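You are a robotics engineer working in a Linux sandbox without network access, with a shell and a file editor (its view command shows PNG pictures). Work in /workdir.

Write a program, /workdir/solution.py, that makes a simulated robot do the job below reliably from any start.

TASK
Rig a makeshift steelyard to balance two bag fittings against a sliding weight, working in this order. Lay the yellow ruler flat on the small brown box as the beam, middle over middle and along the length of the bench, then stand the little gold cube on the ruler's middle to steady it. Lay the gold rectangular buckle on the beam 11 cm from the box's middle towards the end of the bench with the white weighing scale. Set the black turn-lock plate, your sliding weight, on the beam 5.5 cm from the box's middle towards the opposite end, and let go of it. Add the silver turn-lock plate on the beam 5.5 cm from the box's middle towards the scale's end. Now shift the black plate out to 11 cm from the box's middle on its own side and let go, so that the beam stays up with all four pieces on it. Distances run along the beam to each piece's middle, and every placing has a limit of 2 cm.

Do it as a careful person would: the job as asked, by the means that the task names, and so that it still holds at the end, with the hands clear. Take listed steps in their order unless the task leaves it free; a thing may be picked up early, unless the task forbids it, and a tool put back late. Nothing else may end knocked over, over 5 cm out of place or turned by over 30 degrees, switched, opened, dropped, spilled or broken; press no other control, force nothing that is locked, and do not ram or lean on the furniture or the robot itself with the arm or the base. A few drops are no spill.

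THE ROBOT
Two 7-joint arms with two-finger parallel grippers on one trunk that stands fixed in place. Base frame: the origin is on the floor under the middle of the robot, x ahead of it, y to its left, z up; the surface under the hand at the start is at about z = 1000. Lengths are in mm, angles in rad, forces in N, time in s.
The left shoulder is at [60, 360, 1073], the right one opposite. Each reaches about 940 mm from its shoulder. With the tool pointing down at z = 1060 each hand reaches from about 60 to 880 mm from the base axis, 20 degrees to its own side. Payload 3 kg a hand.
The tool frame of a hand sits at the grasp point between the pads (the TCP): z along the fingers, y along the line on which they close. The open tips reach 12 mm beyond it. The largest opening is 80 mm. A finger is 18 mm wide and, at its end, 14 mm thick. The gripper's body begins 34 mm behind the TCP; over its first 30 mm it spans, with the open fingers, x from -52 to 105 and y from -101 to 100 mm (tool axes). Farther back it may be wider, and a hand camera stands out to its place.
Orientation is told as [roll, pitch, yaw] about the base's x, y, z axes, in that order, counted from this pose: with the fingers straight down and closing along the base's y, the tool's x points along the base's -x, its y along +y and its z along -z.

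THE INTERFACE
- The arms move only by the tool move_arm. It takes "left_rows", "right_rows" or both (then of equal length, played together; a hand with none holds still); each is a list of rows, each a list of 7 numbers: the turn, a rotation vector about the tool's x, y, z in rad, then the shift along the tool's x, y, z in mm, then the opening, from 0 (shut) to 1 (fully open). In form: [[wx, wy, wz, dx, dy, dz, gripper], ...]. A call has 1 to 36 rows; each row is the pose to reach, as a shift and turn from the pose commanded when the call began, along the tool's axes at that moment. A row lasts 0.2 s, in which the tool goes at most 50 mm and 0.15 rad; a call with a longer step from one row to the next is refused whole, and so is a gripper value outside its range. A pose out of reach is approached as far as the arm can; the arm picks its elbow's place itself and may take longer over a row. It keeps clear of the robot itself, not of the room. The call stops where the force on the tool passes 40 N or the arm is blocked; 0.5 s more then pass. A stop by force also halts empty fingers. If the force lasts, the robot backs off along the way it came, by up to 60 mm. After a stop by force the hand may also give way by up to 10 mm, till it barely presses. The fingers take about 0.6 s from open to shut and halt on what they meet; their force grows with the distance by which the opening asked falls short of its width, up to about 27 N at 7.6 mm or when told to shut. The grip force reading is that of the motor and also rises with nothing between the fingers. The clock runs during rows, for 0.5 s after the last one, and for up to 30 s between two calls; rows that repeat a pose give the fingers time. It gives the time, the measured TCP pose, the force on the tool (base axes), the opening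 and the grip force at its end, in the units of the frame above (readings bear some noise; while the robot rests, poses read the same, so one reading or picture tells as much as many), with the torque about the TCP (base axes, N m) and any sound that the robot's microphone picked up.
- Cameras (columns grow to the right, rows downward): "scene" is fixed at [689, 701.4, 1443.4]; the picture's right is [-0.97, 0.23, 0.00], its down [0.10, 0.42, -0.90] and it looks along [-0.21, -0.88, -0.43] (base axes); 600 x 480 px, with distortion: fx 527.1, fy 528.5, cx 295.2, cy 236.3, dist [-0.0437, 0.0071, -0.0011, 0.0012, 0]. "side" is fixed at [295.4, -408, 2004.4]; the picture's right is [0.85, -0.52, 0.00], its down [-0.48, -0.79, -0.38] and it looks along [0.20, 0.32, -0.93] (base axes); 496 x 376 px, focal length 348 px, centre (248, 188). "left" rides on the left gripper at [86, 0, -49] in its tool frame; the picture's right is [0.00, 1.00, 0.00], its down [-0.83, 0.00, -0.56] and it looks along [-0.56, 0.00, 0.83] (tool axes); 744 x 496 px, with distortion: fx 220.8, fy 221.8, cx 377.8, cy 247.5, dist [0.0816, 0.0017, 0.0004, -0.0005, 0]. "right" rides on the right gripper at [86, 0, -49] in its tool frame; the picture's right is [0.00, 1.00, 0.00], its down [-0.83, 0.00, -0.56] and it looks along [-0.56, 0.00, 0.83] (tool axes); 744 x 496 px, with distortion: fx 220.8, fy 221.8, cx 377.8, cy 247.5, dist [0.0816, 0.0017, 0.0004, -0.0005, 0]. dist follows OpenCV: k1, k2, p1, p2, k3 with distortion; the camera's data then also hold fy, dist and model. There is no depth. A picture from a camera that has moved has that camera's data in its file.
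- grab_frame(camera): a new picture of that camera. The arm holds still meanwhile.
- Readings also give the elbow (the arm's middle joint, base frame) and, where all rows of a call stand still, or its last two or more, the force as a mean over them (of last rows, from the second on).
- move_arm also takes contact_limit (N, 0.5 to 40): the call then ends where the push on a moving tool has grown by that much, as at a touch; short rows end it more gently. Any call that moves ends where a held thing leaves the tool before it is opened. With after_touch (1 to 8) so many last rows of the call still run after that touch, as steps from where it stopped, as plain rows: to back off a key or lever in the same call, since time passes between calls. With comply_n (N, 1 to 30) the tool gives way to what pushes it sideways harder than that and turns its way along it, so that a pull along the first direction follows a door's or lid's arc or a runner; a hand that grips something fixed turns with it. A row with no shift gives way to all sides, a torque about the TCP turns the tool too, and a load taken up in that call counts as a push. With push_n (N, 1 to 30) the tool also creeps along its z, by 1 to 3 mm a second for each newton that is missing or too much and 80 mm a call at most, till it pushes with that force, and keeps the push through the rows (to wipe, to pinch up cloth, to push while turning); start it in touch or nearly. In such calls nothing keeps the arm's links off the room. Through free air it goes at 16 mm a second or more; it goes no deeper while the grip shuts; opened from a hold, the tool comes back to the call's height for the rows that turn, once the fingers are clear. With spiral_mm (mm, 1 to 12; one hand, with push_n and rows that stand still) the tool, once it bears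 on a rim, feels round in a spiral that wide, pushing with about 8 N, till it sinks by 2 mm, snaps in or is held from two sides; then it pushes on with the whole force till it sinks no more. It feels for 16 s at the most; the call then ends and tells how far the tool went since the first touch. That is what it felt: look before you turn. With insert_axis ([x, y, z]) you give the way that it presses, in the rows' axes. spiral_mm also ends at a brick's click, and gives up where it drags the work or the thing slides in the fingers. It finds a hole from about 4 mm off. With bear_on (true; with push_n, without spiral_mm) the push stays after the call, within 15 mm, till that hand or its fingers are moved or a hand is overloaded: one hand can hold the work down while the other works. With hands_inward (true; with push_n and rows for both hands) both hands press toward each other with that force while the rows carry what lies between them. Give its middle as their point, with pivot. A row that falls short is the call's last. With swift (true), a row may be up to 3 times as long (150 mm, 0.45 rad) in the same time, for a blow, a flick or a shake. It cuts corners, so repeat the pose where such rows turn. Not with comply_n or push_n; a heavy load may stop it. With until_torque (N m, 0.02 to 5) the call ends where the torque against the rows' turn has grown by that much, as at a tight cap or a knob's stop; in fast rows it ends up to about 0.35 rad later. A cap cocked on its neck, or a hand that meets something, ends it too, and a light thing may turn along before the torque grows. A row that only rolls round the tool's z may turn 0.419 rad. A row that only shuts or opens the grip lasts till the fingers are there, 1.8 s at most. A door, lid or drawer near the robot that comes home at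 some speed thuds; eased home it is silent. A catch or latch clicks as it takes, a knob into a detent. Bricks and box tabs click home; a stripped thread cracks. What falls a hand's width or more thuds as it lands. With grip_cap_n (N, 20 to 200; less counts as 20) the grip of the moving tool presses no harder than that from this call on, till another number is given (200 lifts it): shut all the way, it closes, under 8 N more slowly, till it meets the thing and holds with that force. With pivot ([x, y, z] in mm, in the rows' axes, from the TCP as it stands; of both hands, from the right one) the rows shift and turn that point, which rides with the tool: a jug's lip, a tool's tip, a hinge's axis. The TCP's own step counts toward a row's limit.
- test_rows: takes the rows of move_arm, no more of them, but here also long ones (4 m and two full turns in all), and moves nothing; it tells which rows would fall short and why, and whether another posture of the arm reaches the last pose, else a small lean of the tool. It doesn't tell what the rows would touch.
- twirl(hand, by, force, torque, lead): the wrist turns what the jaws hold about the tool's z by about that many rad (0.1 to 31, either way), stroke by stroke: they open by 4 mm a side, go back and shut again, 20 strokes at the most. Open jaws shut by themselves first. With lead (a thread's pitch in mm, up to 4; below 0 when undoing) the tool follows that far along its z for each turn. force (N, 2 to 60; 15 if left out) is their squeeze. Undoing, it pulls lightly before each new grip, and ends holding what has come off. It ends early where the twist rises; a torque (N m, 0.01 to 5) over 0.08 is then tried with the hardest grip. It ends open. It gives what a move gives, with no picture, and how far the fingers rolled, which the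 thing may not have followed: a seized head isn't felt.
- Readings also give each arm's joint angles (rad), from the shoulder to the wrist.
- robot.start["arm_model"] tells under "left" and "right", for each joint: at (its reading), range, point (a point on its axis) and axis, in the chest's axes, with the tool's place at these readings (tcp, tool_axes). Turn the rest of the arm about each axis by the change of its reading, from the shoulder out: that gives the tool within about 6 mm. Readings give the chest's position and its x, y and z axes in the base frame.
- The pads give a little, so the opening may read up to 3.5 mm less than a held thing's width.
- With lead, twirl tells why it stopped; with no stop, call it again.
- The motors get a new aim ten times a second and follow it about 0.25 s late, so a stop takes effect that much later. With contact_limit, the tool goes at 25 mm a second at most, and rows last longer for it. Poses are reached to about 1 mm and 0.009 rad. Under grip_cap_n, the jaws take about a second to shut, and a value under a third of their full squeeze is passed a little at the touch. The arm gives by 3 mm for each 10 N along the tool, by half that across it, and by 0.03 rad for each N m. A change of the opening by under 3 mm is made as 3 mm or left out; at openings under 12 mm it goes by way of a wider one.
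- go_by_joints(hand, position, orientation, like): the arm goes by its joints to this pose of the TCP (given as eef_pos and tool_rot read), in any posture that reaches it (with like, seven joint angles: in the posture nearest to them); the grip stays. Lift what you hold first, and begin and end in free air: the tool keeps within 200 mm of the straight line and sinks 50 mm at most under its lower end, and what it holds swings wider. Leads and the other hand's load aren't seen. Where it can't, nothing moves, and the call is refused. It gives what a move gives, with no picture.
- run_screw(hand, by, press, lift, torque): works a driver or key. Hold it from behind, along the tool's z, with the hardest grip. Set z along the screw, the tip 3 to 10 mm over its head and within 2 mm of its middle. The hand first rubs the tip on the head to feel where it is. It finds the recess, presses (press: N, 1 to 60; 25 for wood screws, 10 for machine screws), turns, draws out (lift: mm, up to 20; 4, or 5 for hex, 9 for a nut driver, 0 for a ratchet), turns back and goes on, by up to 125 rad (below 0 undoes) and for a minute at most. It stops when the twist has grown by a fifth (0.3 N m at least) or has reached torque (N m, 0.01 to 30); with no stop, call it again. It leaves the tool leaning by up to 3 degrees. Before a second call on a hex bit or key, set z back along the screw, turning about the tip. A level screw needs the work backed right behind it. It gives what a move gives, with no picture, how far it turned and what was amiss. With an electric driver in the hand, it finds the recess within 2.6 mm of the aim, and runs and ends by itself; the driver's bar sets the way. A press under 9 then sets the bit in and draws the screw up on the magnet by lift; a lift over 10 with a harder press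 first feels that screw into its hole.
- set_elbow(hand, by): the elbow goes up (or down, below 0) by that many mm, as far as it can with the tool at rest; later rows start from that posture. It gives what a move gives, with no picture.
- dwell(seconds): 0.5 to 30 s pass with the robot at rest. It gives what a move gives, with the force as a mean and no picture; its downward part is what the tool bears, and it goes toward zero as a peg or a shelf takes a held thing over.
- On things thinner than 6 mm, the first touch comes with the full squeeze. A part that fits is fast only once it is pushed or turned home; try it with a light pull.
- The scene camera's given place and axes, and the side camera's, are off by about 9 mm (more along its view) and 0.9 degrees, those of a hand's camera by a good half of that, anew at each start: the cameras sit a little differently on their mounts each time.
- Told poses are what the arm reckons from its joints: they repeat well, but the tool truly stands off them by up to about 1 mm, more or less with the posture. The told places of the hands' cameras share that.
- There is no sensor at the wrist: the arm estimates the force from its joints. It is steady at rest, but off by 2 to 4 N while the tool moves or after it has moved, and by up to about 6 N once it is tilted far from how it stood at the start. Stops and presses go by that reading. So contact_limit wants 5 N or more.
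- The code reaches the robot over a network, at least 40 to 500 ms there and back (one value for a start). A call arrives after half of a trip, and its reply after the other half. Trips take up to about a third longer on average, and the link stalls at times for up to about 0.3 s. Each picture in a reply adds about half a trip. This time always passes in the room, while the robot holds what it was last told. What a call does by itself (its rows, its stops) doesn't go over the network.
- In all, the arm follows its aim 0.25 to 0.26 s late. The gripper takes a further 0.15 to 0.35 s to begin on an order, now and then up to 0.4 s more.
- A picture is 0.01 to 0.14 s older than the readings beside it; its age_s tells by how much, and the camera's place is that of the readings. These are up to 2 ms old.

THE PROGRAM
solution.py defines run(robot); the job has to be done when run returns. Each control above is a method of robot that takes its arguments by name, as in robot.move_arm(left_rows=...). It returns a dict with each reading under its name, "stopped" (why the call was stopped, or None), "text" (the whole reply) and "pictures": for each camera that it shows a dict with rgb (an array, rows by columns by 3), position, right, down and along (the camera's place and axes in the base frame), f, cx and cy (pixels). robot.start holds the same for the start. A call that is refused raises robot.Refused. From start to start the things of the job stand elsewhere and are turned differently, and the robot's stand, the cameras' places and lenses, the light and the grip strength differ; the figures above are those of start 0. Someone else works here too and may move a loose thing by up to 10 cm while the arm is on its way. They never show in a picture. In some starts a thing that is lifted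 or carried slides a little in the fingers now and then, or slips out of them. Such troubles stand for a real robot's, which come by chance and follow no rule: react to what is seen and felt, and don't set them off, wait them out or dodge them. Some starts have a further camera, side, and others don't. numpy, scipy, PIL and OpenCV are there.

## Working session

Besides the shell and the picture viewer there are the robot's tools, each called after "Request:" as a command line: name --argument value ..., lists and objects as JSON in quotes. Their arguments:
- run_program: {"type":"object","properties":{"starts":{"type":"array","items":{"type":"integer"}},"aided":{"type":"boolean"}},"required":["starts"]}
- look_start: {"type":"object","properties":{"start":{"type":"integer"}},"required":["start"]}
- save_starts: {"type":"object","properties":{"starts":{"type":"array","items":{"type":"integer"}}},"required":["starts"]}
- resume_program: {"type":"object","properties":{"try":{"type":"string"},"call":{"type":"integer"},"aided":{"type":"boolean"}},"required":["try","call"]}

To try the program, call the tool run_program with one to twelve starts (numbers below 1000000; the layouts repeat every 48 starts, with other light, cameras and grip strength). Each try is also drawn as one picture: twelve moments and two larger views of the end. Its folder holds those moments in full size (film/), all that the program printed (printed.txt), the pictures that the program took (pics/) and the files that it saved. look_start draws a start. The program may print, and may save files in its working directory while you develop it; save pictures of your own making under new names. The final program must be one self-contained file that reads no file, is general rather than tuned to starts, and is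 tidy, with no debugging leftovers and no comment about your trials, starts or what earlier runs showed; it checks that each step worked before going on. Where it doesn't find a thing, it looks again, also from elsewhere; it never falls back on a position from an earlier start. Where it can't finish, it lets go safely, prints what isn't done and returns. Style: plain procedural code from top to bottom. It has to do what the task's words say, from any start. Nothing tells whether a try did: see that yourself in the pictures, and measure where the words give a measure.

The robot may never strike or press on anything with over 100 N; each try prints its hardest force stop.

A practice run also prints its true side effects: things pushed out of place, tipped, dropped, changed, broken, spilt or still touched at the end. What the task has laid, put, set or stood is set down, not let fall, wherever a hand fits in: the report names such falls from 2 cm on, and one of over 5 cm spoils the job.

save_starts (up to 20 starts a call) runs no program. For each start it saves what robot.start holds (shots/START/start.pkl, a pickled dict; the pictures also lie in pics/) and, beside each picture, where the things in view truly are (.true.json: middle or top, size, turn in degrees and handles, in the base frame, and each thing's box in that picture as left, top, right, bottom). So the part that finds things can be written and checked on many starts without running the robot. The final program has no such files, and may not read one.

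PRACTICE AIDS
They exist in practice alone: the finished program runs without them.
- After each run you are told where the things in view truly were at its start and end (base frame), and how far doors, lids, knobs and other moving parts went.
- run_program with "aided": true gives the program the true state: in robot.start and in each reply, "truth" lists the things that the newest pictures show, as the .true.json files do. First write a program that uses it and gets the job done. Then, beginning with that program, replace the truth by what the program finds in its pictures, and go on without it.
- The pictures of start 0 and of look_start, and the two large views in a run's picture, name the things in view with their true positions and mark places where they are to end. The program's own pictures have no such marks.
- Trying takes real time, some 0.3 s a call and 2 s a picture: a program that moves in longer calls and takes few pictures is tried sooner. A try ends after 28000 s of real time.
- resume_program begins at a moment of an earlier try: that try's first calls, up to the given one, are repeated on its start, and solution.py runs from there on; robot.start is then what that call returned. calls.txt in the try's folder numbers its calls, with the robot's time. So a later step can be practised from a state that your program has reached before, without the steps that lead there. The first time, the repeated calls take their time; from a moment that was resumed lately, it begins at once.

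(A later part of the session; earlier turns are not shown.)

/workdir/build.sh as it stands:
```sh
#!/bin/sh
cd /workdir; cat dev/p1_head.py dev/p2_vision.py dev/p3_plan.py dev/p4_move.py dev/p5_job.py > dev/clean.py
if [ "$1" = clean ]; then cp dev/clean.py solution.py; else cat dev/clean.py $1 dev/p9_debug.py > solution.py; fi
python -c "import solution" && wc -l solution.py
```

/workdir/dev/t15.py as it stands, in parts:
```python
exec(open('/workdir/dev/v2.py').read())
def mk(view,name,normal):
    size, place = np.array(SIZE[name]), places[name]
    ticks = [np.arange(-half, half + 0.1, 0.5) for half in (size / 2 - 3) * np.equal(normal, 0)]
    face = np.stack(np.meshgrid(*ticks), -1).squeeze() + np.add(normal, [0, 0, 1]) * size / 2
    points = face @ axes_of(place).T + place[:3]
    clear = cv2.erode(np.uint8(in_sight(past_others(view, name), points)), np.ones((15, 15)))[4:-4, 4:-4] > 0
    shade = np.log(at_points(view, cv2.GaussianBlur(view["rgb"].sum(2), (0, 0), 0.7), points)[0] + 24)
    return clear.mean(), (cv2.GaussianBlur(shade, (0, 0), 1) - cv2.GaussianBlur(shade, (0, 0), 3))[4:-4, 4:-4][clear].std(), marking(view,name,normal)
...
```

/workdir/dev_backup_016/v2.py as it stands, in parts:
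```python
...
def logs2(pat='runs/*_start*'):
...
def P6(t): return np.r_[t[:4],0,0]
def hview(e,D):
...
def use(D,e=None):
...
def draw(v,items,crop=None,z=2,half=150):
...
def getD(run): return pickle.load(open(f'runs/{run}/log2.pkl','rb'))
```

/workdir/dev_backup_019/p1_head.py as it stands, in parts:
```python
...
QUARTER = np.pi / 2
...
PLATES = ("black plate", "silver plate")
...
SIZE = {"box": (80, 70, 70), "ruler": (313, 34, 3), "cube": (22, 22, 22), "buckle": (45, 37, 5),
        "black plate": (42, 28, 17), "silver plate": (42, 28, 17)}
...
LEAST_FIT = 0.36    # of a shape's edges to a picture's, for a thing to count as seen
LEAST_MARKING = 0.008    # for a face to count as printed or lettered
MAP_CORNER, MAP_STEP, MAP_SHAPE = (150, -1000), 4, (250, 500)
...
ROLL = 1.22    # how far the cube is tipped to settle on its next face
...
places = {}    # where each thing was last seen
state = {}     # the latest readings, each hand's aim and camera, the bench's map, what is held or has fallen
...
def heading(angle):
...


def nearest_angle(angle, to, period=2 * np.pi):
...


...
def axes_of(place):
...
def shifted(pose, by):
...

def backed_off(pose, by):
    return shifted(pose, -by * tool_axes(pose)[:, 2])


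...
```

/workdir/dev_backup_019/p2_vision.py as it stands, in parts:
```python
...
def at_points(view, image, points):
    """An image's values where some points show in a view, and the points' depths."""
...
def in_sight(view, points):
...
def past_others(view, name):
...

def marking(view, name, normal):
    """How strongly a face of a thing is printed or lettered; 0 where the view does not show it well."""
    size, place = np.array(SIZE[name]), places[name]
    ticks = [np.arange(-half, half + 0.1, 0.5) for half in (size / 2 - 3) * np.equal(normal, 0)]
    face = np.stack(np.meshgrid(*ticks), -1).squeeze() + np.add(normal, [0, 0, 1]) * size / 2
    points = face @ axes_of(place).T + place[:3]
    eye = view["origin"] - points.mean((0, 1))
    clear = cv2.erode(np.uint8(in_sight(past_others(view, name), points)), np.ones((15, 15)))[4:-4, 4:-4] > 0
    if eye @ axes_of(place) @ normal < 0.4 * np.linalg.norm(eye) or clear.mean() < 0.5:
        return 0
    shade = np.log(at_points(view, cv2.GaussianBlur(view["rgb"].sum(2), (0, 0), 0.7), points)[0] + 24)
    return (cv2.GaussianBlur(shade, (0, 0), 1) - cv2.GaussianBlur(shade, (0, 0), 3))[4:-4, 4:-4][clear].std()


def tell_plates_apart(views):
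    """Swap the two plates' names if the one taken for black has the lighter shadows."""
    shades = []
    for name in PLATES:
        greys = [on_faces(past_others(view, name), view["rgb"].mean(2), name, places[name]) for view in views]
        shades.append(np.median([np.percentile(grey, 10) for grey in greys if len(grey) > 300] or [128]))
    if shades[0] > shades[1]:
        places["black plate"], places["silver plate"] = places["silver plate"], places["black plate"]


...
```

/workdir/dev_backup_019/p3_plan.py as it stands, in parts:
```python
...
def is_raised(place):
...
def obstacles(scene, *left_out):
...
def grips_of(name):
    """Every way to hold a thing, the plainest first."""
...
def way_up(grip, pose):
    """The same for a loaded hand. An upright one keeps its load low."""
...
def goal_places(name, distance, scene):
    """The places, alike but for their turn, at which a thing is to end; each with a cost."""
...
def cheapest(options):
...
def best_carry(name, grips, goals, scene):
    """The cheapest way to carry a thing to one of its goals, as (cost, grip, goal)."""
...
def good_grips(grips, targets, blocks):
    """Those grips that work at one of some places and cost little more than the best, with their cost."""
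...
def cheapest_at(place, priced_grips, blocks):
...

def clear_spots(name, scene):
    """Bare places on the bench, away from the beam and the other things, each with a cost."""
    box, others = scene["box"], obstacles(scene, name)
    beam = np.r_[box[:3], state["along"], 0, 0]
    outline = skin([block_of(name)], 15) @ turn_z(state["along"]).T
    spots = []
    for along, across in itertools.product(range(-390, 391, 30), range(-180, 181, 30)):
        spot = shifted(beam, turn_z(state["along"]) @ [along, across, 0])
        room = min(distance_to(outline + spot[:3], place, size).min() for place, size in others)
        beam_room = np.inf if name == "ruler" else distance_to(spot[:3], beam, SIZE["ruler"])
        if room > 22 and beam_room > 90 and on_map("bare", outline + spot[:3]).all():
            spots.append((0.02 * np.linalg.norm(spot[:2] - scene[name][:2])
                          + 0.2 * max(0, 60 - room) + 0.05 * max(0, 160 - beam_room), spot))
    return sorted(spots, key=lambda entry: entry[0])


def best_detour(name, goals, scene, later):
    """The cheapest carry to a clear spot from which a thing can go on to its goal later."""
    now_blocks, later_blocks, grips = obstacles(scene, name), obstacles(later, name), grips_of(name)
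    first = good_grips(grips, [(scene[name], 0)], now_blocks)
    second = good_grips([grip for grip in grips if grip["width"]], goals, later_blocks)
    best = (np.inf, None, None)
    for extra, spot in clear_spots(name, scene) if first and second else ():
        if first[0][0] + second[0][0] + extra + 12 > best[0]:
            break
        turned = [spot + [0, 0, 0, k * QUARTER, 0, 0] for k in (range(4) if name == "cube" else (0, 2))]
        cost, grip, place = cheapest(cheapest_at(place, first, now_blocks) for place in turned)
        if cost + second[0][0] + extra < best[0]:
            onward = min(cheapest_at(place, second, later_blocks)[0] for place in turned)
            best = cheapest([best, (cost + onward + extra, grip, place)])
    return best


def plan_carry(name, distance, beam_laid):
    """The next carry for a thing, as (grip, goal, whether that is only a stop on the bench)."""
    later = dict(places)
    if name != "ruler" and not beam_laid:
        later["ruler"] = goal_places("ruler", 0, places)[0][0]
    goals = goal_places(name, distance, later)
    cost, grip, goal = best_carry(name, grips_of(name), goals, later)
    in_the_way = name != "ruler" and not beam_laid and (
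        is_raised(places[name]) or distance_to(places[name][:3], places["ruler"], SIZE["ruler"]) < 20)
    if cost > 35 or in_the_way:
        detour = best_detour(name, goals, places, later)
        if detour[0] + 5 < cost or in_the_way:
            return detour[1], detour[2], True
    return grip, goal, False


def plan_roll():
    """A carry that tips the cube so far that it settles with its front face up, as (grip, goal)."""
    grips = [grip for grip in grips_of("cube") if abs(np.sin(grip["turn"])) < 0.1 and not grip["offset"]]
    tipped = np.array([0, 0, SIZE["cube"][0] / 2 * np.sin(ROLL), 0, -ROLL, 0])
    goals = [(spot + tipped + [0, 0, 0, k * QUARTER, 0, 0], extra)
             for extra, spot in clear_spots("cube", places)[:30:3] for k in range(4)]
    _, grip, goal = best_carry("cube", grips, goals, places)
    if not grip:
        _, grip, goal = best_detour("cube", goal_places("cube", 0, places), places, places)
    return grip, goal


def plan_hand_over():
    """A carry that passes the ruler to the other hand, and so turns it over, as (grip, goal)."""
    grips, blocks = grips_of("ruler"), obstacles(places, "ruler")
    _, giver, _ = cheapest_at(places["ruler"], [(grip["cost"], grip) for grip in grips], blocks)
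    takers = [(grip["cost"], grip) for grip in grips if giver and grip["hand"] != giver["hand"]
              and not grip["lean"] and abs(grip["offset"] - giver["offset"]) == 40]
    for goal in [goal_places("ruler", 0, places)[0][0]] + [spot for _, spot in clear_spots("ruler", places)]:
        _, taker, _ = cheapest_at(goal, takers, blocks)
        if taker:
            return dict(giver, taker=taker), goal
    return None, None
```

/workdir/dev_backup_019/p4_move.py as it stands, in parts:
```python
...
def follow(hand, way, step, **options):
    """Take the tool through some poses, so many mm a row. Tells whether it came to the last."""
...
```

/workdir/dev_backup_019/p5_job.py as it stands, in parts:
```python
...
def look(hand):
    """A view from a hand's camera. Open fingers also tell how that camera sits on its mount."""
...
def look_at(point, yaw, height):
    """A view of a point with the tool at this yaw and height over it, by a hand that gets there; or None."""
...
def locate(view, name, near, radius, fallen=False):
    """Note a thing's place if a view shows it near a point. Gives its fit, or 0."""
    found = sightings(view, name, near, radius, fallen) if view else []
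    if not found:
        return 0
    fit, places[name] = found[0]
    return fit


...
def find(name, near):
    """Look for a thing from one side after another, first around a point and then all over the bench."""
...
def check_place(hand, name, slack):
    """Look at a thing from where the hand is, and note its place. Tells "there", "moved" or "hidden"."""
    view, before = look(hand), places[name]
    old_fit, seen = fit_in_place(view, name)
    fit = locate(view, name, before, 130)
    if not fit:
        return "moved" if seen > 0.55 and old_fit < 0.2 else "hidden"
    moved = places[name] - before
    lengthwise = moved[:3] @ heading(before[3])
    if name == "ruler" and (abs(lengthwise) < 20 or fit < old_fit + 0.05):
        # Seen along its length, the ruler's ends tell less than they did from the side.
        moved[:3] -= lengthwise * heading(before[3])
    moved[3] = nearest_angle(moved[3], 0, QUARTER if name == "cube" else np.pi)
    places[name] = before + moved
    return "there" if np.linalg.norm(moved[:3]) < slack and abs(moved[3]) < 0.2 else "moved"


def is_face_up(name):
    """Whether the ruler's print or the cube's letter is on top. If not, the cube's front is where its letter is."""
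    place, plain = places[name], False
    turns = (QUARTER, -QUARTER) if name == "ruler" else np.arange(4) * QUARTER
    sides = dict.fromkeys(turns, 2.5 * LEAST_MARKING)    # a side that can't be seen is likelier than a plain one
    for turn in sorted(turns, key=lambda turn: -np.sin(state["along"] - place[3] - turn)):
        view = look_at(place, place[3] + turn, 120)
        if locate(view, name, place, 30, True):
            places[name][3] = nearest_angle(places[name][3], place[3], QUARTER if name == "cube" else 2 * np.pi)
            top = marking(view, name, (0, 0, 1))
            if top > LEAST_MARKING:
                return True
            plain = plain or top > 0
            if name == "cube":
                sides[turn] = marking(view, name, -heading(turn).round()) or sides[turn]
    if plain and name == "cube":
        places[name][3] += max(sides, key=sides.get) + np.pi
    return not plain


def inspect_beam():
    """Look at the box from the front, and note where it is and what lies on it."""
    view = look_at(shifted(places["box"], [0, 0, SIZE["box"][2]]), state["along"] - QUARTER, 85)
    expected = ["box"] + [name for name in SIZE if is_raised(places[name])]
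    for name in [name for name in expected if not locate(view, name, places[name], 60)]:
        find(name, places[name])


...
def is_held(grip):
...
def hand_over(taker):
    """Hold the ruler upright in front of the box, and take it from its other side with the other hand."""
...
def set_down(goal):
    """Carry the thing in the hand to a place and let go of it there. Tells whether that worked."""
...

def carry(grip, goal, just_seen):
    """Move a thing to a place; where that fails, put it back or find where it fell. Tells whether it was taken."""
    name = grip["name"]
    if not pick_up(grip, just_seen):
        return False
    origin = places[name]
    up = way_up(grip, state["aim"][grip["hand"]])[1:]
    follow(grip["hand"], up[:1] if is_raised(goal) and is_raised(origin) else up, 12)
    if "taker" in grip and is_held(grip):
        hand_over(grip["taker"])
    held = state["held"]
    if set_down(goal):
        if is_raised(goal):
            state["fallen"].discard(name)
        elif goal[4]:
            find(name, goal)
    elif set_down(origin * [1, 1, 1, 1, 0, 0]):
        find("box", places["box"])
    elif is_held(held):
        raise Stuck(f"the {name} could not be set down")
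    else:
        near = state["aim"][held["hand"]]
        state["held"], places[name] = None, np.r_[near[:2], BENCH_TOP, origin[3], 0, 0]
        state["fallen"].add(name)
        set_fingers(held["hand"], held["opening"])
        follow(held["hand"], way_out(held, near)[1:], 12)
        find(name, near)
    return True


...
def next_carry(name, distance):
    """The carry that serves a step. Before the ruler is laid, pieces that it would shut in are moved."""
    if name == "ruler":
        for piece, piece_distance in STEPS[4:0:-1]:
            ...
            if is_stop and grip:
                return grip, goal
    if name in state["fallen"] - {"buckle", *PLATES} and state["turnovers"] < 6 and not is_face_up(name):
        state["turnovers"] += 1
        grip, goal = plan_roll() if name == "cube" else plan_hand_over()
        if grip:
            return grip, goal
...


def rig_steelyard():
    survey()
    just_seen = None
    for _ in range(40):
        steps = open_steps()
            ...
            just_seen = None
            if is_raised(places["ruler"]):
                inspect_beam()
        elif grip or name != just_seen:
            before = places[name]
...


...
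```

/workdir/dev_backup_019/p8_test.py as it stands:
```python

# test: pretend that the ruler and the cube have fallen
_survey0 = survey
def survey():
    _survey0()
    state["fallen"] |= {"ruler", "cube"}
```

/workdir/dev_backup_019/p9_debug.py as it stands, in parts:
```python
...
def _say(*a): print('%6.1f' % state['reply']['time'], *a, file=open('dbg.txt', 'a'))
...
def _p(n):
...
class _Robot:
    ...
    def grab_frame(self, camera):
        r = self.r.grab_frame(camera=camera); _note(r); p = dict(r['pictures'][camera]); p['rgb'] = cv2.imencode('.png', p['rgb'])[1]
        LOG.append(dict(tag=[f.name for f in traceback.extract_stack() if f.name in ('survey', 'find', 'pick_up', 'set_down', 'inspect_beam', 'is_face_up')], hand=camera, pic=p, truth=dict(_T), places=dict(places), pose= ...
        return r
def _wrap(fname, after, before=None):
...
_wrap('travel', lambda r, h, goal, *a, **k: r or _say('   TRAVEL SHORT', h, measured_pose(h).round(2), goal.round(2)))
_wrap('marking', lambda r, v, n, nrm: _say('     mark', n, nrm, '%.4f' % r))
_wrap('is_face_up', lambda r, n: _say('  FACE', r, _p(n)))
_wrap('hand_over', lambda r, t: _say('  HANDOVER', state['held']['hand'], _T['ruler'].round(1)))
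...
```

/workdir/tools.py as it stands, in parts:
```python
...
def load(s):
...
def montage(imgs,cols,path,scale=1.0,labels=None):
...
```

```bash
cd /workdir; python - <<'EOF'
import re
def sub(f,a,b):
    s=open(f).read(); assert s.count(a)==1,(f,a,s.count(a)); open(f,'w').write(s.replace(a,b))
sub('dev/p1_head.py','LEAST_MARKING = 0.008    # for a face to count as printed or lettered','LEAST_MARKING = 0.012    # for a face to count as printed or lettered; twice that for a side, which is darker')
sub('dev/p2_vision.py','''    ticks = [np.arange(-half, half + 0.1, 0.5) for half in (size / 2 - 3) * np.equal(normal, 0)]
''','''    ticks = [np.arange(-half, half + 0.1, 0.5) for half in 0.365 * size * np.equal(normal, 0)]
''')
sub('dev/p2_vision.py','''    eye = view["origin"] - points.mean((0, 1))
    clear = cv2.erode(np.uint8(in_sight(past_others(view, name), points)), np.ones((15, 15)))[4:-4, 4:-4] > 0
    if eye @ axes_of(place) @ normal < 0.4 * np.linalg.norm(eye) or clear.mean() < 0.5:
        return 0
''','''    eye = view["origin"] - points
    facing = eye @ axes_of(place) @ normal > 0.4 * np.linalg.norm(eye, axis=2)
    clear = cv2.erode(np.uint8(facing & in_sight(past_others(view, name), points)), np.ones((15, 15)))[4:-4, 4:-4] > 0
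    if clear.sum() < 300:
        return 0
''')
# planning
sub('dev/p3_plan.py','''def best_detour(name, goals, scene, later):
    """The cheapest carry to a clear spot from which a thing can go on to its goal later."""
    now_blocks, later_blocks, grips = obstacles(scene, name), obstacles(later, name), grips_of(name)
    first = good_grips(grips, [(scene[name], 0)], now_blocks)
    second = good_grips([grip for grip in grips if grip["width"]], goals, later_blocks)
    best = (np.inf, None, None)
    for extra, spot in clear_spots(name, scene) if first and second else ():
        if first[0][0] + second[0][0] + extra + 12 > best[0]:
            break
        turned = [spot + [0, 0, 0, k * QUARTER, 0, 0] for k in (range(4) if name == "cube" else (0, 2))]
        cost, grip, place = cheapest(cheapest_at(place, first, now_blocks) for place in turned)
        if cost + second[0][0] + extra < best[0]:
            onward = min(cheapest_at(place, second, later_blocks)[0] for place in turned)
            best = cheapest([best, (cost + onward + extra, grip, place)])
    return best
''','''def best_detour(name, grips, goals, later):
    """The cheapest carry to a clear spot from which one of some grips takes a thing on to a goal in a later scene."""
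    now_blocks, later_blocks = obstacles(places, name), obstacles(later, name)
    first = good_grips(grips_of(name), [(places[name], 0)], now_blocks)
    second = good_grips([grip for grip in grips if grip["width"]], goals, later_blocks)
    best = (np.inf, None, None)
    for extra, spot in clear_spots(name) if first and second else ():
        if first[0][0] + second[0][0] + extra + 12 > best[0]:
            break
        for quarters in range(4) if name == "cube" else (0, 2):
            cost, grip, place = cheapest_at(turned(spot, quarters), first, now_blocks)
            if cost + second[0][0] + extra < best[0]:
                best = cheapest([best, (cost + cheapest_at(place, second, later_blocks)[0] + extra, grip, place)])
    return best
''')
sub('dev/p3_plan.py','''def clear_spots(name, scene):
    """Bare places on the bench, away from the beam and the other things, each with a cost."""
    box, others = scene["box"], obstacles(scene, name)
    beam = np.r_[box[:3], state["along"], 0, 0]
''','''def clear_spots(name):
    """Bare places on the bench, away from the beam and the other things, each with a cost."""
    beam, others = np.r_[places["box"][:3], state["along"], 0, 0], obstacles(places, name)
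''')
sub('dev/p3_plan.py','spot[:2] - scene[name][:2]','spot[:2] - places[name][:2]')
sub('dev/p3_plan.py','''    goals = goal_places(name, distance, later)
    cost, grip, goal = best_carry(name, grips_of(name), goals, later)
''','''    grips, goals = grips_of(name), goal_places(name, distance, later)
    cost, grip, goal = best_carry(name, grips, goals, later)
''')
sub('dev/p3_plan.py','best_detour(name, goals, places, later)','best_detour(name, grips, goals, later)')
s=open('dev/p3_plan.py').read()
i=s.index('def plan_roll')
s=s[:i]+'''def plan_roll():
    """A carry that tips the cube so far that it settles with its front face up, or one that leads to that."""
    grips = [grip for grip in grips_of("cube") if abs(np.sin(grip["turn"])) < 0.1 and not grip["offset"]]
    tipped = np.array([0, 0, SIZE["cube"][0] / 2 * np.sin(ROLL), 0, -ROLL, 0])
    goals = [(turned(spot + tipped, quarters), extra)
             for extra, spot in clear_spots("cube")[:30:3] for quarters in range(4)]
    _, grip, goal = best_carry("cube", grips, goals, places)
    return (grip, goal) if grip else best_detour("cube", grips, goals, places)[1:]


def plan_hand_over(giver):
    """The other hand's grip for taking the ruler over, and where it can then lay it."""
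    takers = [(grip["cost"], grip) for grip in grips_of("ruler") if grip["hand"] != giver["hand"]
              and not grip["lean"] and abs(grip["offset"] - giver["offset"]) == 40]
    for goal in [goal_places("ruler", 0, places)[0][0]] + [spot for _, spot in clear_spots("ruler")]:
        _, taker, _ = cheapest_at(goal, takers, obstacles(places, "ruler"))
        if taker:
            return taker, goal
    return None, None


'''
open('dev/p3_plan.py','w').write(s)
sub('dev/p1_head.py','''def backed_off(''','''def turned(place, quarters):
    return np.r_[place[:3], place[3] + quarters * QUARTER, place[4:]]


def backed_off(''')
# job
sub('dev/p5_job.py','''    fit, places[name] = found[0]
    return fit
''','''    fit, place = found[0]
    if name in places and not place[4]:
        place[3] = nearest_angle(place[3], places[name][3], QUARTER if name == "cube" else np.pi)
    places[name] = place
    return fit
''')
sub('dev/p5_job.py','''    moved[3] = nearest_angle(moved[3], 0, QUARTER if name == "cube" else np.pi)
    places[name] = before + moved
    return "there" if np.linalg.norm(moved[:3]) < slack and abs(moved[3]) < 0.2 else "moved"
''','''    places[name] = before + moved
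    return "there" if np.linalg.norm(moved[:3]) < slack and abs(np.sin(moved[3])) < 0.2 else "moved"
''')
s=open('dev/p5_job.py').read()
i=s.index('def is_face_up'); j=s.index('def inspect_beam')
s=s[:i]+'''def is_cube_tipped():
    """Whether the cube's top has no letter. A side on which the letter shows becomes the cube's front."""
    place, plain, sides = places["cube"], False, {0: 2 * LEAST_MARKING}
    for quarters in sorted(range(4), key=lambda quarters: -np.sin(state["along"] - turned(place, quarters)[3])):
        view = look_at(place, turned(place, quarters + 2)[3] + 0, 120)
        if locate(view, "cube", place, 30):
            top = marking(view, "cube", (0, 0, 1))
            if top > LEAST_MARKING:
                return False
            plain = plain or top > 0
            sides[quarters] = max(sides.get(quarters, 0), marking(view, "cube", heading(quarters * QUARTER).round()))
    places["cube"] = turned(places["cube"], max(sides, key=sides.get))
    return plain


'''+s[j:]
s=s.replace('''key=lambda quarters: -np.sin(state["along"] - turned(place, quarters)[3])):
        view = look_at(place, turned(place, quarters + 2)[3] + 0, 120)''','''key=lambda quarters: np.cos(turned(place, quarters)[3])):
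        view = look_at(place, turned(place, quarters + 2)[3], 120)''')
open('dev/p5_job.py','w').write(s)
sub('dev/p5_job.py','''    origin = places[name]
    up = way_up(grip, state["aim"][grip["hand"]])[1:]
    follow(grip["hand"], up[:1] if is_raised(goal) and is_raised(origin) else up, 12)
    if "taker" in grip and is_held(grip):
        hand_over(grip["taker"])
    held = state["held"]
    if set_down(goal):
        if is_raised(goal):
            state["fallen"].discard(name)
        elif goal[4]:
            find(name, goal)
''','''    origin, taker = places[name], None
    if name == "ruler" and may_need_turning(name) and 0 < marking(look(hand), name, (0, 0, 1)) < LEAST_MARKING:
        taker, goal = plan_hand_over(grip) or (None, goal)
    up = way_up(grip, state["aim"][hand])[1:]
    follow(hand, up[:1] if is_raised(goal) and is_raised(origin) else up, 12)
    if taker and is_held(grip):
        state["turnovers"] += 1
        hand_over(taker)
    held = state["held"]
    if set_down(goal):
        if is_raised(goal) and (not taker or held["hand"] != hand):
            state["fallen"].discard(name)
        elif goal[4]:
            find(name, goal)
            state["turnovers"] += 1
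            places[name] = turned(places[name], (-1) ** state["turnovers"])    # a zigzag brings every face up
''')
sub('dev/p5_job.py','''fell. Tells whether it was taken."""
    name = grip["name"]
''','''fell. Tells whether it was taken."""
    name, hand = grip["name"], grip["hand"]
''')
sub('dev/p3_plan.py','''            return taker, goal
    return None, None
''','''            return taker, goal
    return None
''')
sub('dev/p5_job.py','''def carry(grip, goal, just_seen):''','''def may_need_turning(name):
    return name in state["fallen"] and state["turnovers"] < 12


def carry(grip, goal, just_seen):''')
sub('dev/p5_job.py','''    if name in state["fallen"] - {"buckle", *PLATES} and state["turnovers"] < 6 and not is_face_up(name):
        state["turnovers"] += 1
        grip, goal = plan_roll() if name == "cube" else plan_hand_over()
''','''    if name == "cube" and may_need_turning(name) and is_cube_tipped():
        grip, goal = plan_roll()
''')
sub('dev/p5_job.py','''            if is_raised(places["ruler"]):
                inspect_beam()
''','''            inspect_beam()
''')
sub('dev/p5_job.py','for _ in range(40):','for _ in range(50):')
sub('dev/p9_debug.py',"'is_face_up')], hand","'is_cube_tipped', 'carry')][-1:], hand")
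sub('dev/p9_debug.py',"_wrap('is_face_up', lambda r, n: _say('  FACE', r, _p(n)))","_wrap('is_cube_tipped', lambda r: _say('  FACE tipped', r, _p('cube')))")
EOF
./build.sh; python dev/t15.py 2>&1 | cut -c1-900; sed -i 's/def mk(view,name,normal):/def mk(view,name,normal):\n    return 0,marking(view,name,normal),0/' dev/t15.py;  python dev/t15.py 2>&1 | cut -c1-900
```

```text
1221 solution.py
136 [(0.7856, 0.0204, 0.0269, '13_start26', 11, 'pick_up'), (0.8616, 0.0219, 0.0298, '19_start53', 11, 'pick_up'), (0.8089, 0.0224, 0.0308, '18_start71', 9, 'pick_up'), (0.4214, 0.0227, 0.0273, '12_start6', 13, 'set_down'), (0.8069, 0.0228, 0.0309, '19_start71', 9, 'pick_up'), (0.8262, 0.0231, 0.0243, '13_start28', 11, 'set_down'), (0.8235, 0.0231, 0.0308, '16_start36', 11, 'pick_up'), (0.6277, 0.0231, 0.025, '19_start60', 9, 'pick_up'), (0.6291, 0.0232, 0.0252, '18_start60', 14, 'pick_up'), (0.7855, 0.0238, 0.0323, '13_start26', 13, 'set_down')] 0.029449999999999997
[(0.4214, 0.0227, 0.0273, '12_start6', 13, 'set_down'), (0.5651, 0.0277, 0.0222, '16_start36', 9, 'pick_up'), (0.5926, 0.0332, 0.0353, '16_start27', 11, 'pick_up'), (0.594, 0.033, 0.0339, '13_start27', 11, 'pick_up'), (0.5964, 0.0394, 0.0413, '13_start27', 13, 'set_down')]
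[(0.8, 0.0036, 0.0045, '10_start6', 9, 'pick_up'), (0.7988, 0.0103, 0.0149, '10_start6', 11, 'set_down'), (0.7994, 0.0037, 0.0046, '12_start6', 11, 'pick_up'), (0.8793, 0.007, 0.0101, '19_start57', 28, 'set_down')]
136 [(0.0, 0.0222, 0.0, '16_start36', 9, 'pick_up'), (0.0, 0.0243, 0.0, '13_start28', 11, 'set_down'), (0.0, 0.0247, 0.0, '16_start28', 11, 'set_down'), (0.0, 0.025, 0.0, '19_start60', 9, 'pick_up'), (0.0, 0.0252, 0.0, '18_start60', 14, 'pick_up'), (0.0, 0.0261, 0.0, '19_start60', 14, 'pick_up'), (0.0, 0.0269, 0.0, '13_start26', 11, 'pick_up'), (0.0, 0.0273, 0.0, '12_start6', 13, 'set_down'), (0.0, 0.0279, 0.0, '18_start60', 9, 'pick_up'), (0.0, 0.0296, 0.0, '18_start61', 14, 'set_down')] 0.0383
[(0.0, 0.0222, 0.0, '16_start36', 9, 'pick_up'), (0.0, 0.0243, 0.0, '13_start28', 11, 'set_down'), (0.0, 0.0247, 0.0, '16_start28', 11, 'set_down'), (0.0, 0.025, 0.0, '19_start60', 9, 'pick_up'), (0.0, 0.0252, 0.0, '18_start60', 14, 'pick_up')]
[(0.0, 0.0045, 0.0, '10_start6', 9, 'pick_up'), (0.0, 0.0149, 0.0, '10_start6', 11, 'set_down'), (0.0, 0.0046, 0.0, '12_start6', 11, 'pick_up'), (0.0, 0.0101, 0.0, '19_start57', 28, 'set_down')]
```

```bash
cd /workdir; cat > dev/t17.py <<'EOF'
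exec(open('/workdir/dev/v2.py').read())
ims=[];lab=[]
for run,i in (('010_start6',9),('010_start6',11),('019_start57',28),('016_start36',9),('019_start60',9),('013_start28',11)):
    D=getD(run); e=D['log'][i]; t=e['truth']['ruler']; p=P6(t); use(D,e); v=hview(e,D)
    places['ruler']=p if t[4]<90 else shifted(p,[0,0,e['pose'][2]-12-p[2]])
    print(run,t,e['pose'],e['places']['ruler'])
    ims.append(draw(v,[('ruler',places['ruler'],(0,0,255))],z=1)); lab.append(run)
montage(ims,3,'v/t17.png',scale=0.65,labels=lab)
EOF
python dev/t17.py
```

```text
010_start6 [ 449.  -364.  1000.    -1.6  180.  1001. ] [ 450.6 -363.5 1012.5    1.5    0. ] [ 450.1 -363.3 1000.     1.5    0.     0. ]
010_start6 [ 671.    -2.  1071.    -1.6  180.  1073. ] [ 670.6   -1.3 1084.     1.6   -0. ] [ 670.7   -0.5 1071.2    1.6    0.     0. ]
019_start57 [ 669.   -53.  1074.    -1.6  180.  1076. ] [ 669.3  -12.9 1082.7   -1.6    0. ] [ 669.9  -52.  1071.2    1.6    0.     0. ]
016_start36 [ 826.  -129.  1000.    -1.6    0.  1001. ] [ 826.  -208.8 1012.3    1.6    0. ] [ 826.2 -128.6 1000.     1.6    0.     0. ]
019_start60 [ 626.  -269.  1000.    -1.6    0.  1001. ] [ 626.  -267.7 1012.2    1.6    0. ] [ 626.2 -268.1 1000.     1.6    0.     0. ]
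013_start28 [ 568.  -101.  1071.    -1.6    1.  1074. ] [ 568.9 -180.3 1084.3    1.6   -0. ] [ 568.8  -99.8 1071.2    1.6    0.     0. ]
```

View /workdir/v/t17.png

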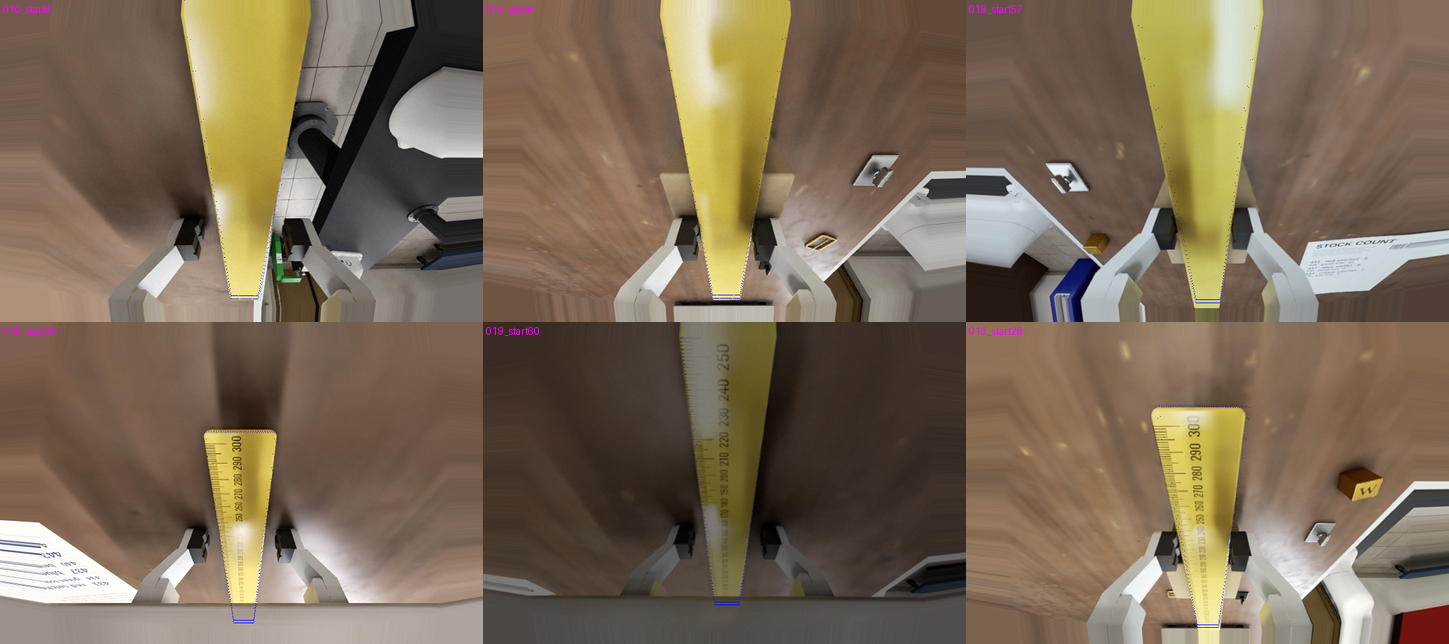

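```bash
cd /workdir; cat > dev/t18.py <<'EOF'
exec(open('/workdir/dev/v2.py').read())
def patch(view,name,normal):
    size, place = np.array(SIZE[name]), places[name]
    ticks = [np.arange(-half, half + 0.1, 0.5) for half in 0.365 * size * np.equal(normal, 0)]
    face = np.stack(np.meshgrid(*ticks), -1).squeeze() + np.add(normal, [0, 0, 1]) * size / 2
    points = face @ axes_of(place).T + place[:3]
    eye = view["origin"] - points
    facing = eye @ axes_of(place) @ normal > 0.4 * np.linalg.norm(eye, axis=2)
    clear = cv2.erode(np.uint8(facing & in_sight(past_others(view, name), points)), np.ones((15, 15))) > 0
    if clear[4:-4,4:-4].sum()<300: return None
    return np.log(at_points(view, cv2.GaussianBlur(view["rgb"].sum(2), (0, 0), 0.7), points)[0] + 24), clear
S=[]
for run,D in logs2('runs/0*'):
    for i,e in enumerate(D['log']):
        if e['tag'] in (['pick_up'],['set_down']) and 'ruler' in e['truth'] and (abs(e['width']-51)<1 and e['pose'][2]<1020 or abs(e['width']-33)<1 and e['pose'][2]<1090):
            t=e['truth']['ruler']; p=P6(t)
            if not(np.linalg.norm(e['pose'][:2]-t[:2])>130 or abs((e['pose'][:3]-p[:3])@heading(p[3]+QUARTER))>8 or 5<t[4]<175):
                use(D,e); v=hview(e,D); places['ruler']=p if t[4]<90 else shifted(p,[0,0,e['pose'][2]-12-p[2]])
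                r=patch(v,'ruler',(0,0,1))
                if r: S.append(('ruler',t[4]<90,run,i,*r))
        if e['tag'] and e['tag'][0] in('is_face_up','find') and 'cube' in e['truth'] and i+1<len(D['log']):
            t=e['truth']['cube']; nx=D['log'][i+1]['places'].get('cube')
            if nx is not None and np.linalg.norm(e['pose'][:2]-t[:2])<60 and e['pose'][2]-t[2]<160 and np.linalg.norm(nx[:3]-t[:3])<5:
                use(D,D['log'][i+1]); v=hview(e,D); r=patch(v,'cube',(0,0,1))
                if r: S.append(('top',t[4]<45,run,i,*r))
                for k in range(4):
                    r=patch(v,'cube',heading(k*QUARTER).round())
                    if r: S.append(('side',abs(t[4]-90)<5,run,i,*r))
pickle.dump(S,open('dev/faces.pkl','wb')); print(len(S))
EOF
python dev/t18.py; cat > dev/t19.py <<'EOF'
import pickle,cv2,numpy as np
from tools import montage
S=pickle.load(open('dev/faces.pkl','rb'))
G=lambda s,x:cv2.GaussianBlur(s,(0,0),x)
def bh(k,b,f):
    def g(s,c):
        x=cv2.morphologyEx(G(s,b),cv2.MORPH_BLACKHAT,np.ones((k,k)))[4:-4,4:-4][c[4:-4,4:-4]]
        return f(x)
    return g
M={'dog':lambda s,c:(G(s,1)-G(s,3))[4:-4,4:-4][c[4:-4,4:-4]].std(),'bh7':bh(7,.8,np.std),'bh9':bh(9,.8,np.std),'bh7p':bh(7,.8,lambda x:np.percentile(x,92)),'bh5':bh(5,.6,np.std)}
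for n,f in M.items():
    print(n)
    for kind in ('ruler','top','side'):
        a=np.sort([f(s[4],s[5]) for s in S if s[0]==kind and s[1]]); b=np.sort([f(s[4],s[5]) for s in S if s[0]==kind and not s[1]])
        print('  ',kind,len(a),(a[:4] if kind!='side' else a[::-1][:14]).round(3),'| plain',len(b),b[::-1][:4].round(4))
ims=[];lab=[]
for s in S:
    if s[0]=='side' and s[1]:
        x=s[4]-np.median(s[4]); ims.append(np.repeat(np.clip(128+400*x,0,255).astype(np.uint8)[:,:,None],3,2)); lab.append('%s %d\n%.3f %.3f'%(s[2][1:].replace('_start','_'),s[3],M['dog'](*s[4:]),M['bh7'](*s[4:])))
montage(ims,12,'v/t19.png',scale=3.5,labels=lab)
EOF
PYTHONPATH=$PYTHONPATH:. python dev/t19.py
```

```text
350
dog
   ruler 181 [0.022 0.022 0.024 0.025] | plain 4 [0.0149 0.0101 0.0046 0.0045]
   top 46 [0.023 0.03  0.032 0.036] | plain 41 [0.0062 0.0045 0.0042 0.0042]
   side 33 [0.045 0.019 0.018 0.018 0.018 0.017 0.016 0.015 0.015 0.015 0.014 0.014
 0.014 0.013] | plain 45 [0.0217 0.0175 0.0157 0.0149]
bh7
   ruler 181 [0.024 0.024 0.025 0.026] | plain 4 [0.004  0.0027 0.0027 0.0025]
   top 46 [0.03  0.043 0.044 0.052] | plain 41 [0.0046 0.0042 0.0038 0.0034]
   side 33 [0.034 0.018 0.016 0.016 0.014 0.014 0.013 0.013 0.013 0.013 0.012 0.012
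 0.011 0.011] | plain 45 [0.0221 0.0163 0.0154 0.0147]
bh9
   ruler 181 [0.028 0.03  0.031 0.031] | plain 4 [0.0054 0.0034 0.0032 0.003 ]
   top 46 [0.039 0.05  0.054 0.057] | plain 41 [0.0085 0.0055 0.0054 0.005 ]
   side 33 [0.042 0.028 0.027 0.023 0.022 0.02  0.02  0.02  0.019 0.019 0.019 0.018
 0.018 0.018] | plain 45 [0.0279 0.0233 0.023  0.0213]
bh7p
   ruler 181 [0.027 0.032 0.036 0.037] | plain 4 [0.0075 0.0061 0.0056 0.0052]
   top 46 [0.079 0.114 0.116 0.139] | plain 41 [0.0123 0.0099 0.0097 0.0089]
   side 33 [0.087 0.05  0.038 0.038 0.036 0.035 0.033 0.032 0.032 0.031 0.03  0.029
 0.026 0.025] | plain 45 [0.0482 0.043  0.0395 0.0391]
bh5
   ruler 181 [0.023 0.025 0.025 0.027] | plain 4 [0.0031 0.0029 0.0027 0.0022]
   top 46 [0.02  0.027 0.028 0.035] | plain 41 [0.0031 0.0026 0.0025 0.0023]
   side 33 [0.025 0.016 0.011 0.01  0.01  0.01  0.01  0.01  0.009 0.009 0.009 0.009
 0.009 0.008] | plain 45 [0.0177 0.0127 0.0121 0.0114]
```

View /workdir/v/t19.png

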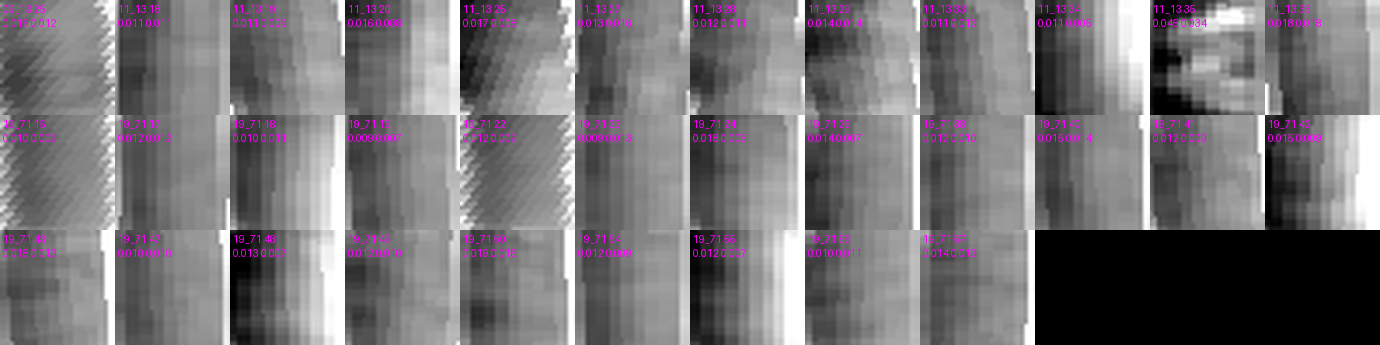

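```bash
cd /workdir; python - <<'EOF'
def sub(f,a,b):
    s=open(f).read(); assert s.count(a)==1,(f,a,s.count(a)); open(f,'w').write(s.replace(a,b))
def cut(f,a,b,new):
    s=open(f).read(); i=s.index(a); j=s.index(b,i); open(f,'w').write(s[:i]+new+s[j:])
sub('dev/p1_head.py','LEAST_MARKING = 0.012    # for a face to count as printed or lettered; twice that for a side, which is darker','LEAST_MARKING = 0.011    # for a face to count as printed or lettered')
cut('dev/p2_vision.py','def marking','def tell_plates_apart','''def marking(view, name):
    """How strongly thin dark strokes show on a thing's top; 0 where the view does not show it well."""
    (length, width, height), place = SIZE[name], places[name]
    ticks = [np.arange(-0.365 * size, 0.365 * size, 0.5) for size in (length, width)]
    points = np.stack(np.meshgrid(*ticks, [height]), -1).squeeze() @ axes_of(place).T + place[:3]
    eye = view["origin"] - points
    clear = in_sight(past_others(view, name), points) & (eye[..., 2] > 0.4 * np.linalg.norm(eye, axis=2))
    clear = cv2.erode(np.uint8(clear), np.ones((15, 15)))[4:-4, 4:-4] > 0
    shade = np.log(at_points(view, cv2.GaussianBlur(view["rgb"].sum(2), (0, 0), 0.7), points)[0] + 24)
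    strokes = cv2.morphologyEx(cv2.GaussianBlur(shade, (0, 0), 0.8), cv2.MORPH_BLACKHAT, np.ones((7, 7)))
    return strokes[4:-4, 4:-4][clear].std() if clear.sum() > 300 else 0


''')
cut('dev/p5_job.py','def is_cube_tipped','def inspect_beam','''def is_cube_tipped():
    """Whether the cube's top has no letter. It is looked at from two sides, as it may glare."""
    strongest = 0
    for turn in (-0.6, 0.6):
        view = look_at(places["cube"], state["along"] - QUARTER + turn, 120)
        if locate(view, "cube", places["cube"], 30):
            strongest = max(strongest, marking(view, "cube"))
    return 0 < strongest < LEAST_MARKING


''')
sub('dev/p5_job.py','marking(look(hand), name, (0, 0, 1))','marking(look(hand), name)')
sub('dev/p9_debug.py',"lambda r, v, n, nrm: _say('     mark', n, nrm, '%.4f' % r)","lambda r, v, n: _say('     mark', n, '%.4f' % r)")
open('dev/p8_test.py','w').write('''
# test: turn the ruler over and roll the cube first, then let the program put them right
_survey0 = survey
def survey():
    _survey0()
    for _ in range(3):
        grip, goal = plan_roll()
        if not grip or not carry(grip, goal, False): find("cube", places["cube"])
        elif goal[4]: break
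    places["cube"] = turned(places["cube"], int(places["box"][0] + places["ruler"][1]) % 4)
    state["fallen"] |= {"ruler", "cube"}
    _mark = globals()["marking"]
    def fake(view, name):
        r = _mark(view, name)
        if name == "ruler": globals()["marking"] = _mark; state["again"] = True; return 0.001
        return r
    globals()["marking"] = fake
_open0 = open_steps
def open_steps():
    if state.get("again") and "ruler" not in state["fallen"]:
        state["again"] = False; state["fallen"].add("ruler")
    return _open0()
''')
EOF
./build.sh dev/p8_test.py; sed -n '/^def may_need/,/^def let_go/p' dev/p5_job.py
```

```text
1236 solution.py
def may_need_turning(name):
    return name in state["fallen"] and state["turnovers"] < 12


def carry(grip, goal, just_seen):
    """Move a thing to a place; where that fails, put it back or find where it fell. Tells whether it was taken."""
    name, hand = grip["name"], grip["hand"]
    if not pick_up(grip, just_seen):
        return False
    origin, taker = places[name], None
    if name == "ruler" and may_need_turning(name) and 0 < marking(look(hand), name) < LEAST_MARKING:
        taker, goal = plan_hand_over(grip) or (None, goal)
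    up = way_up(grip, state["aim"][hand])[1:]
    follow(hand, up[:1] if is_raised(goal) and is_raised(origin) else up, 12)
    if taker and is_held(grip):
        state["turnovers"] += 1
        hand_over(taker)
    held = state["held"]
    if set_down(goal):
        if is_raised(goal) and (not taker or held["hand"] != hand):
            state["fallen"].discard(name)
        elif goal[4]:
            find(name, goal)
            state["turnovers"] += 1
            places[name] = turned(places[name], (-1) ** state["turnovers"])    # a zigzag brings every face up
    elif set_down(origin * [1, 1, 1, 1, 0, 0]):
        find("box", places["box"])
    elif is_held(held):
        raise Stuck(f"the {name} could not be set down")
    else:
        near = state["aim"][held["hand"]]
        state["held"], places[name] = None, np.r_[near[:2], BENCH_TOP, origin[3], 0, 0]
        state["fallen"].add(name)
        set_fingers(held["hand"], held["opening"])
        follow(held["hand"], way_out(held, near)[1:], 12)
        find(name, near)
    return True


def let_go():
```

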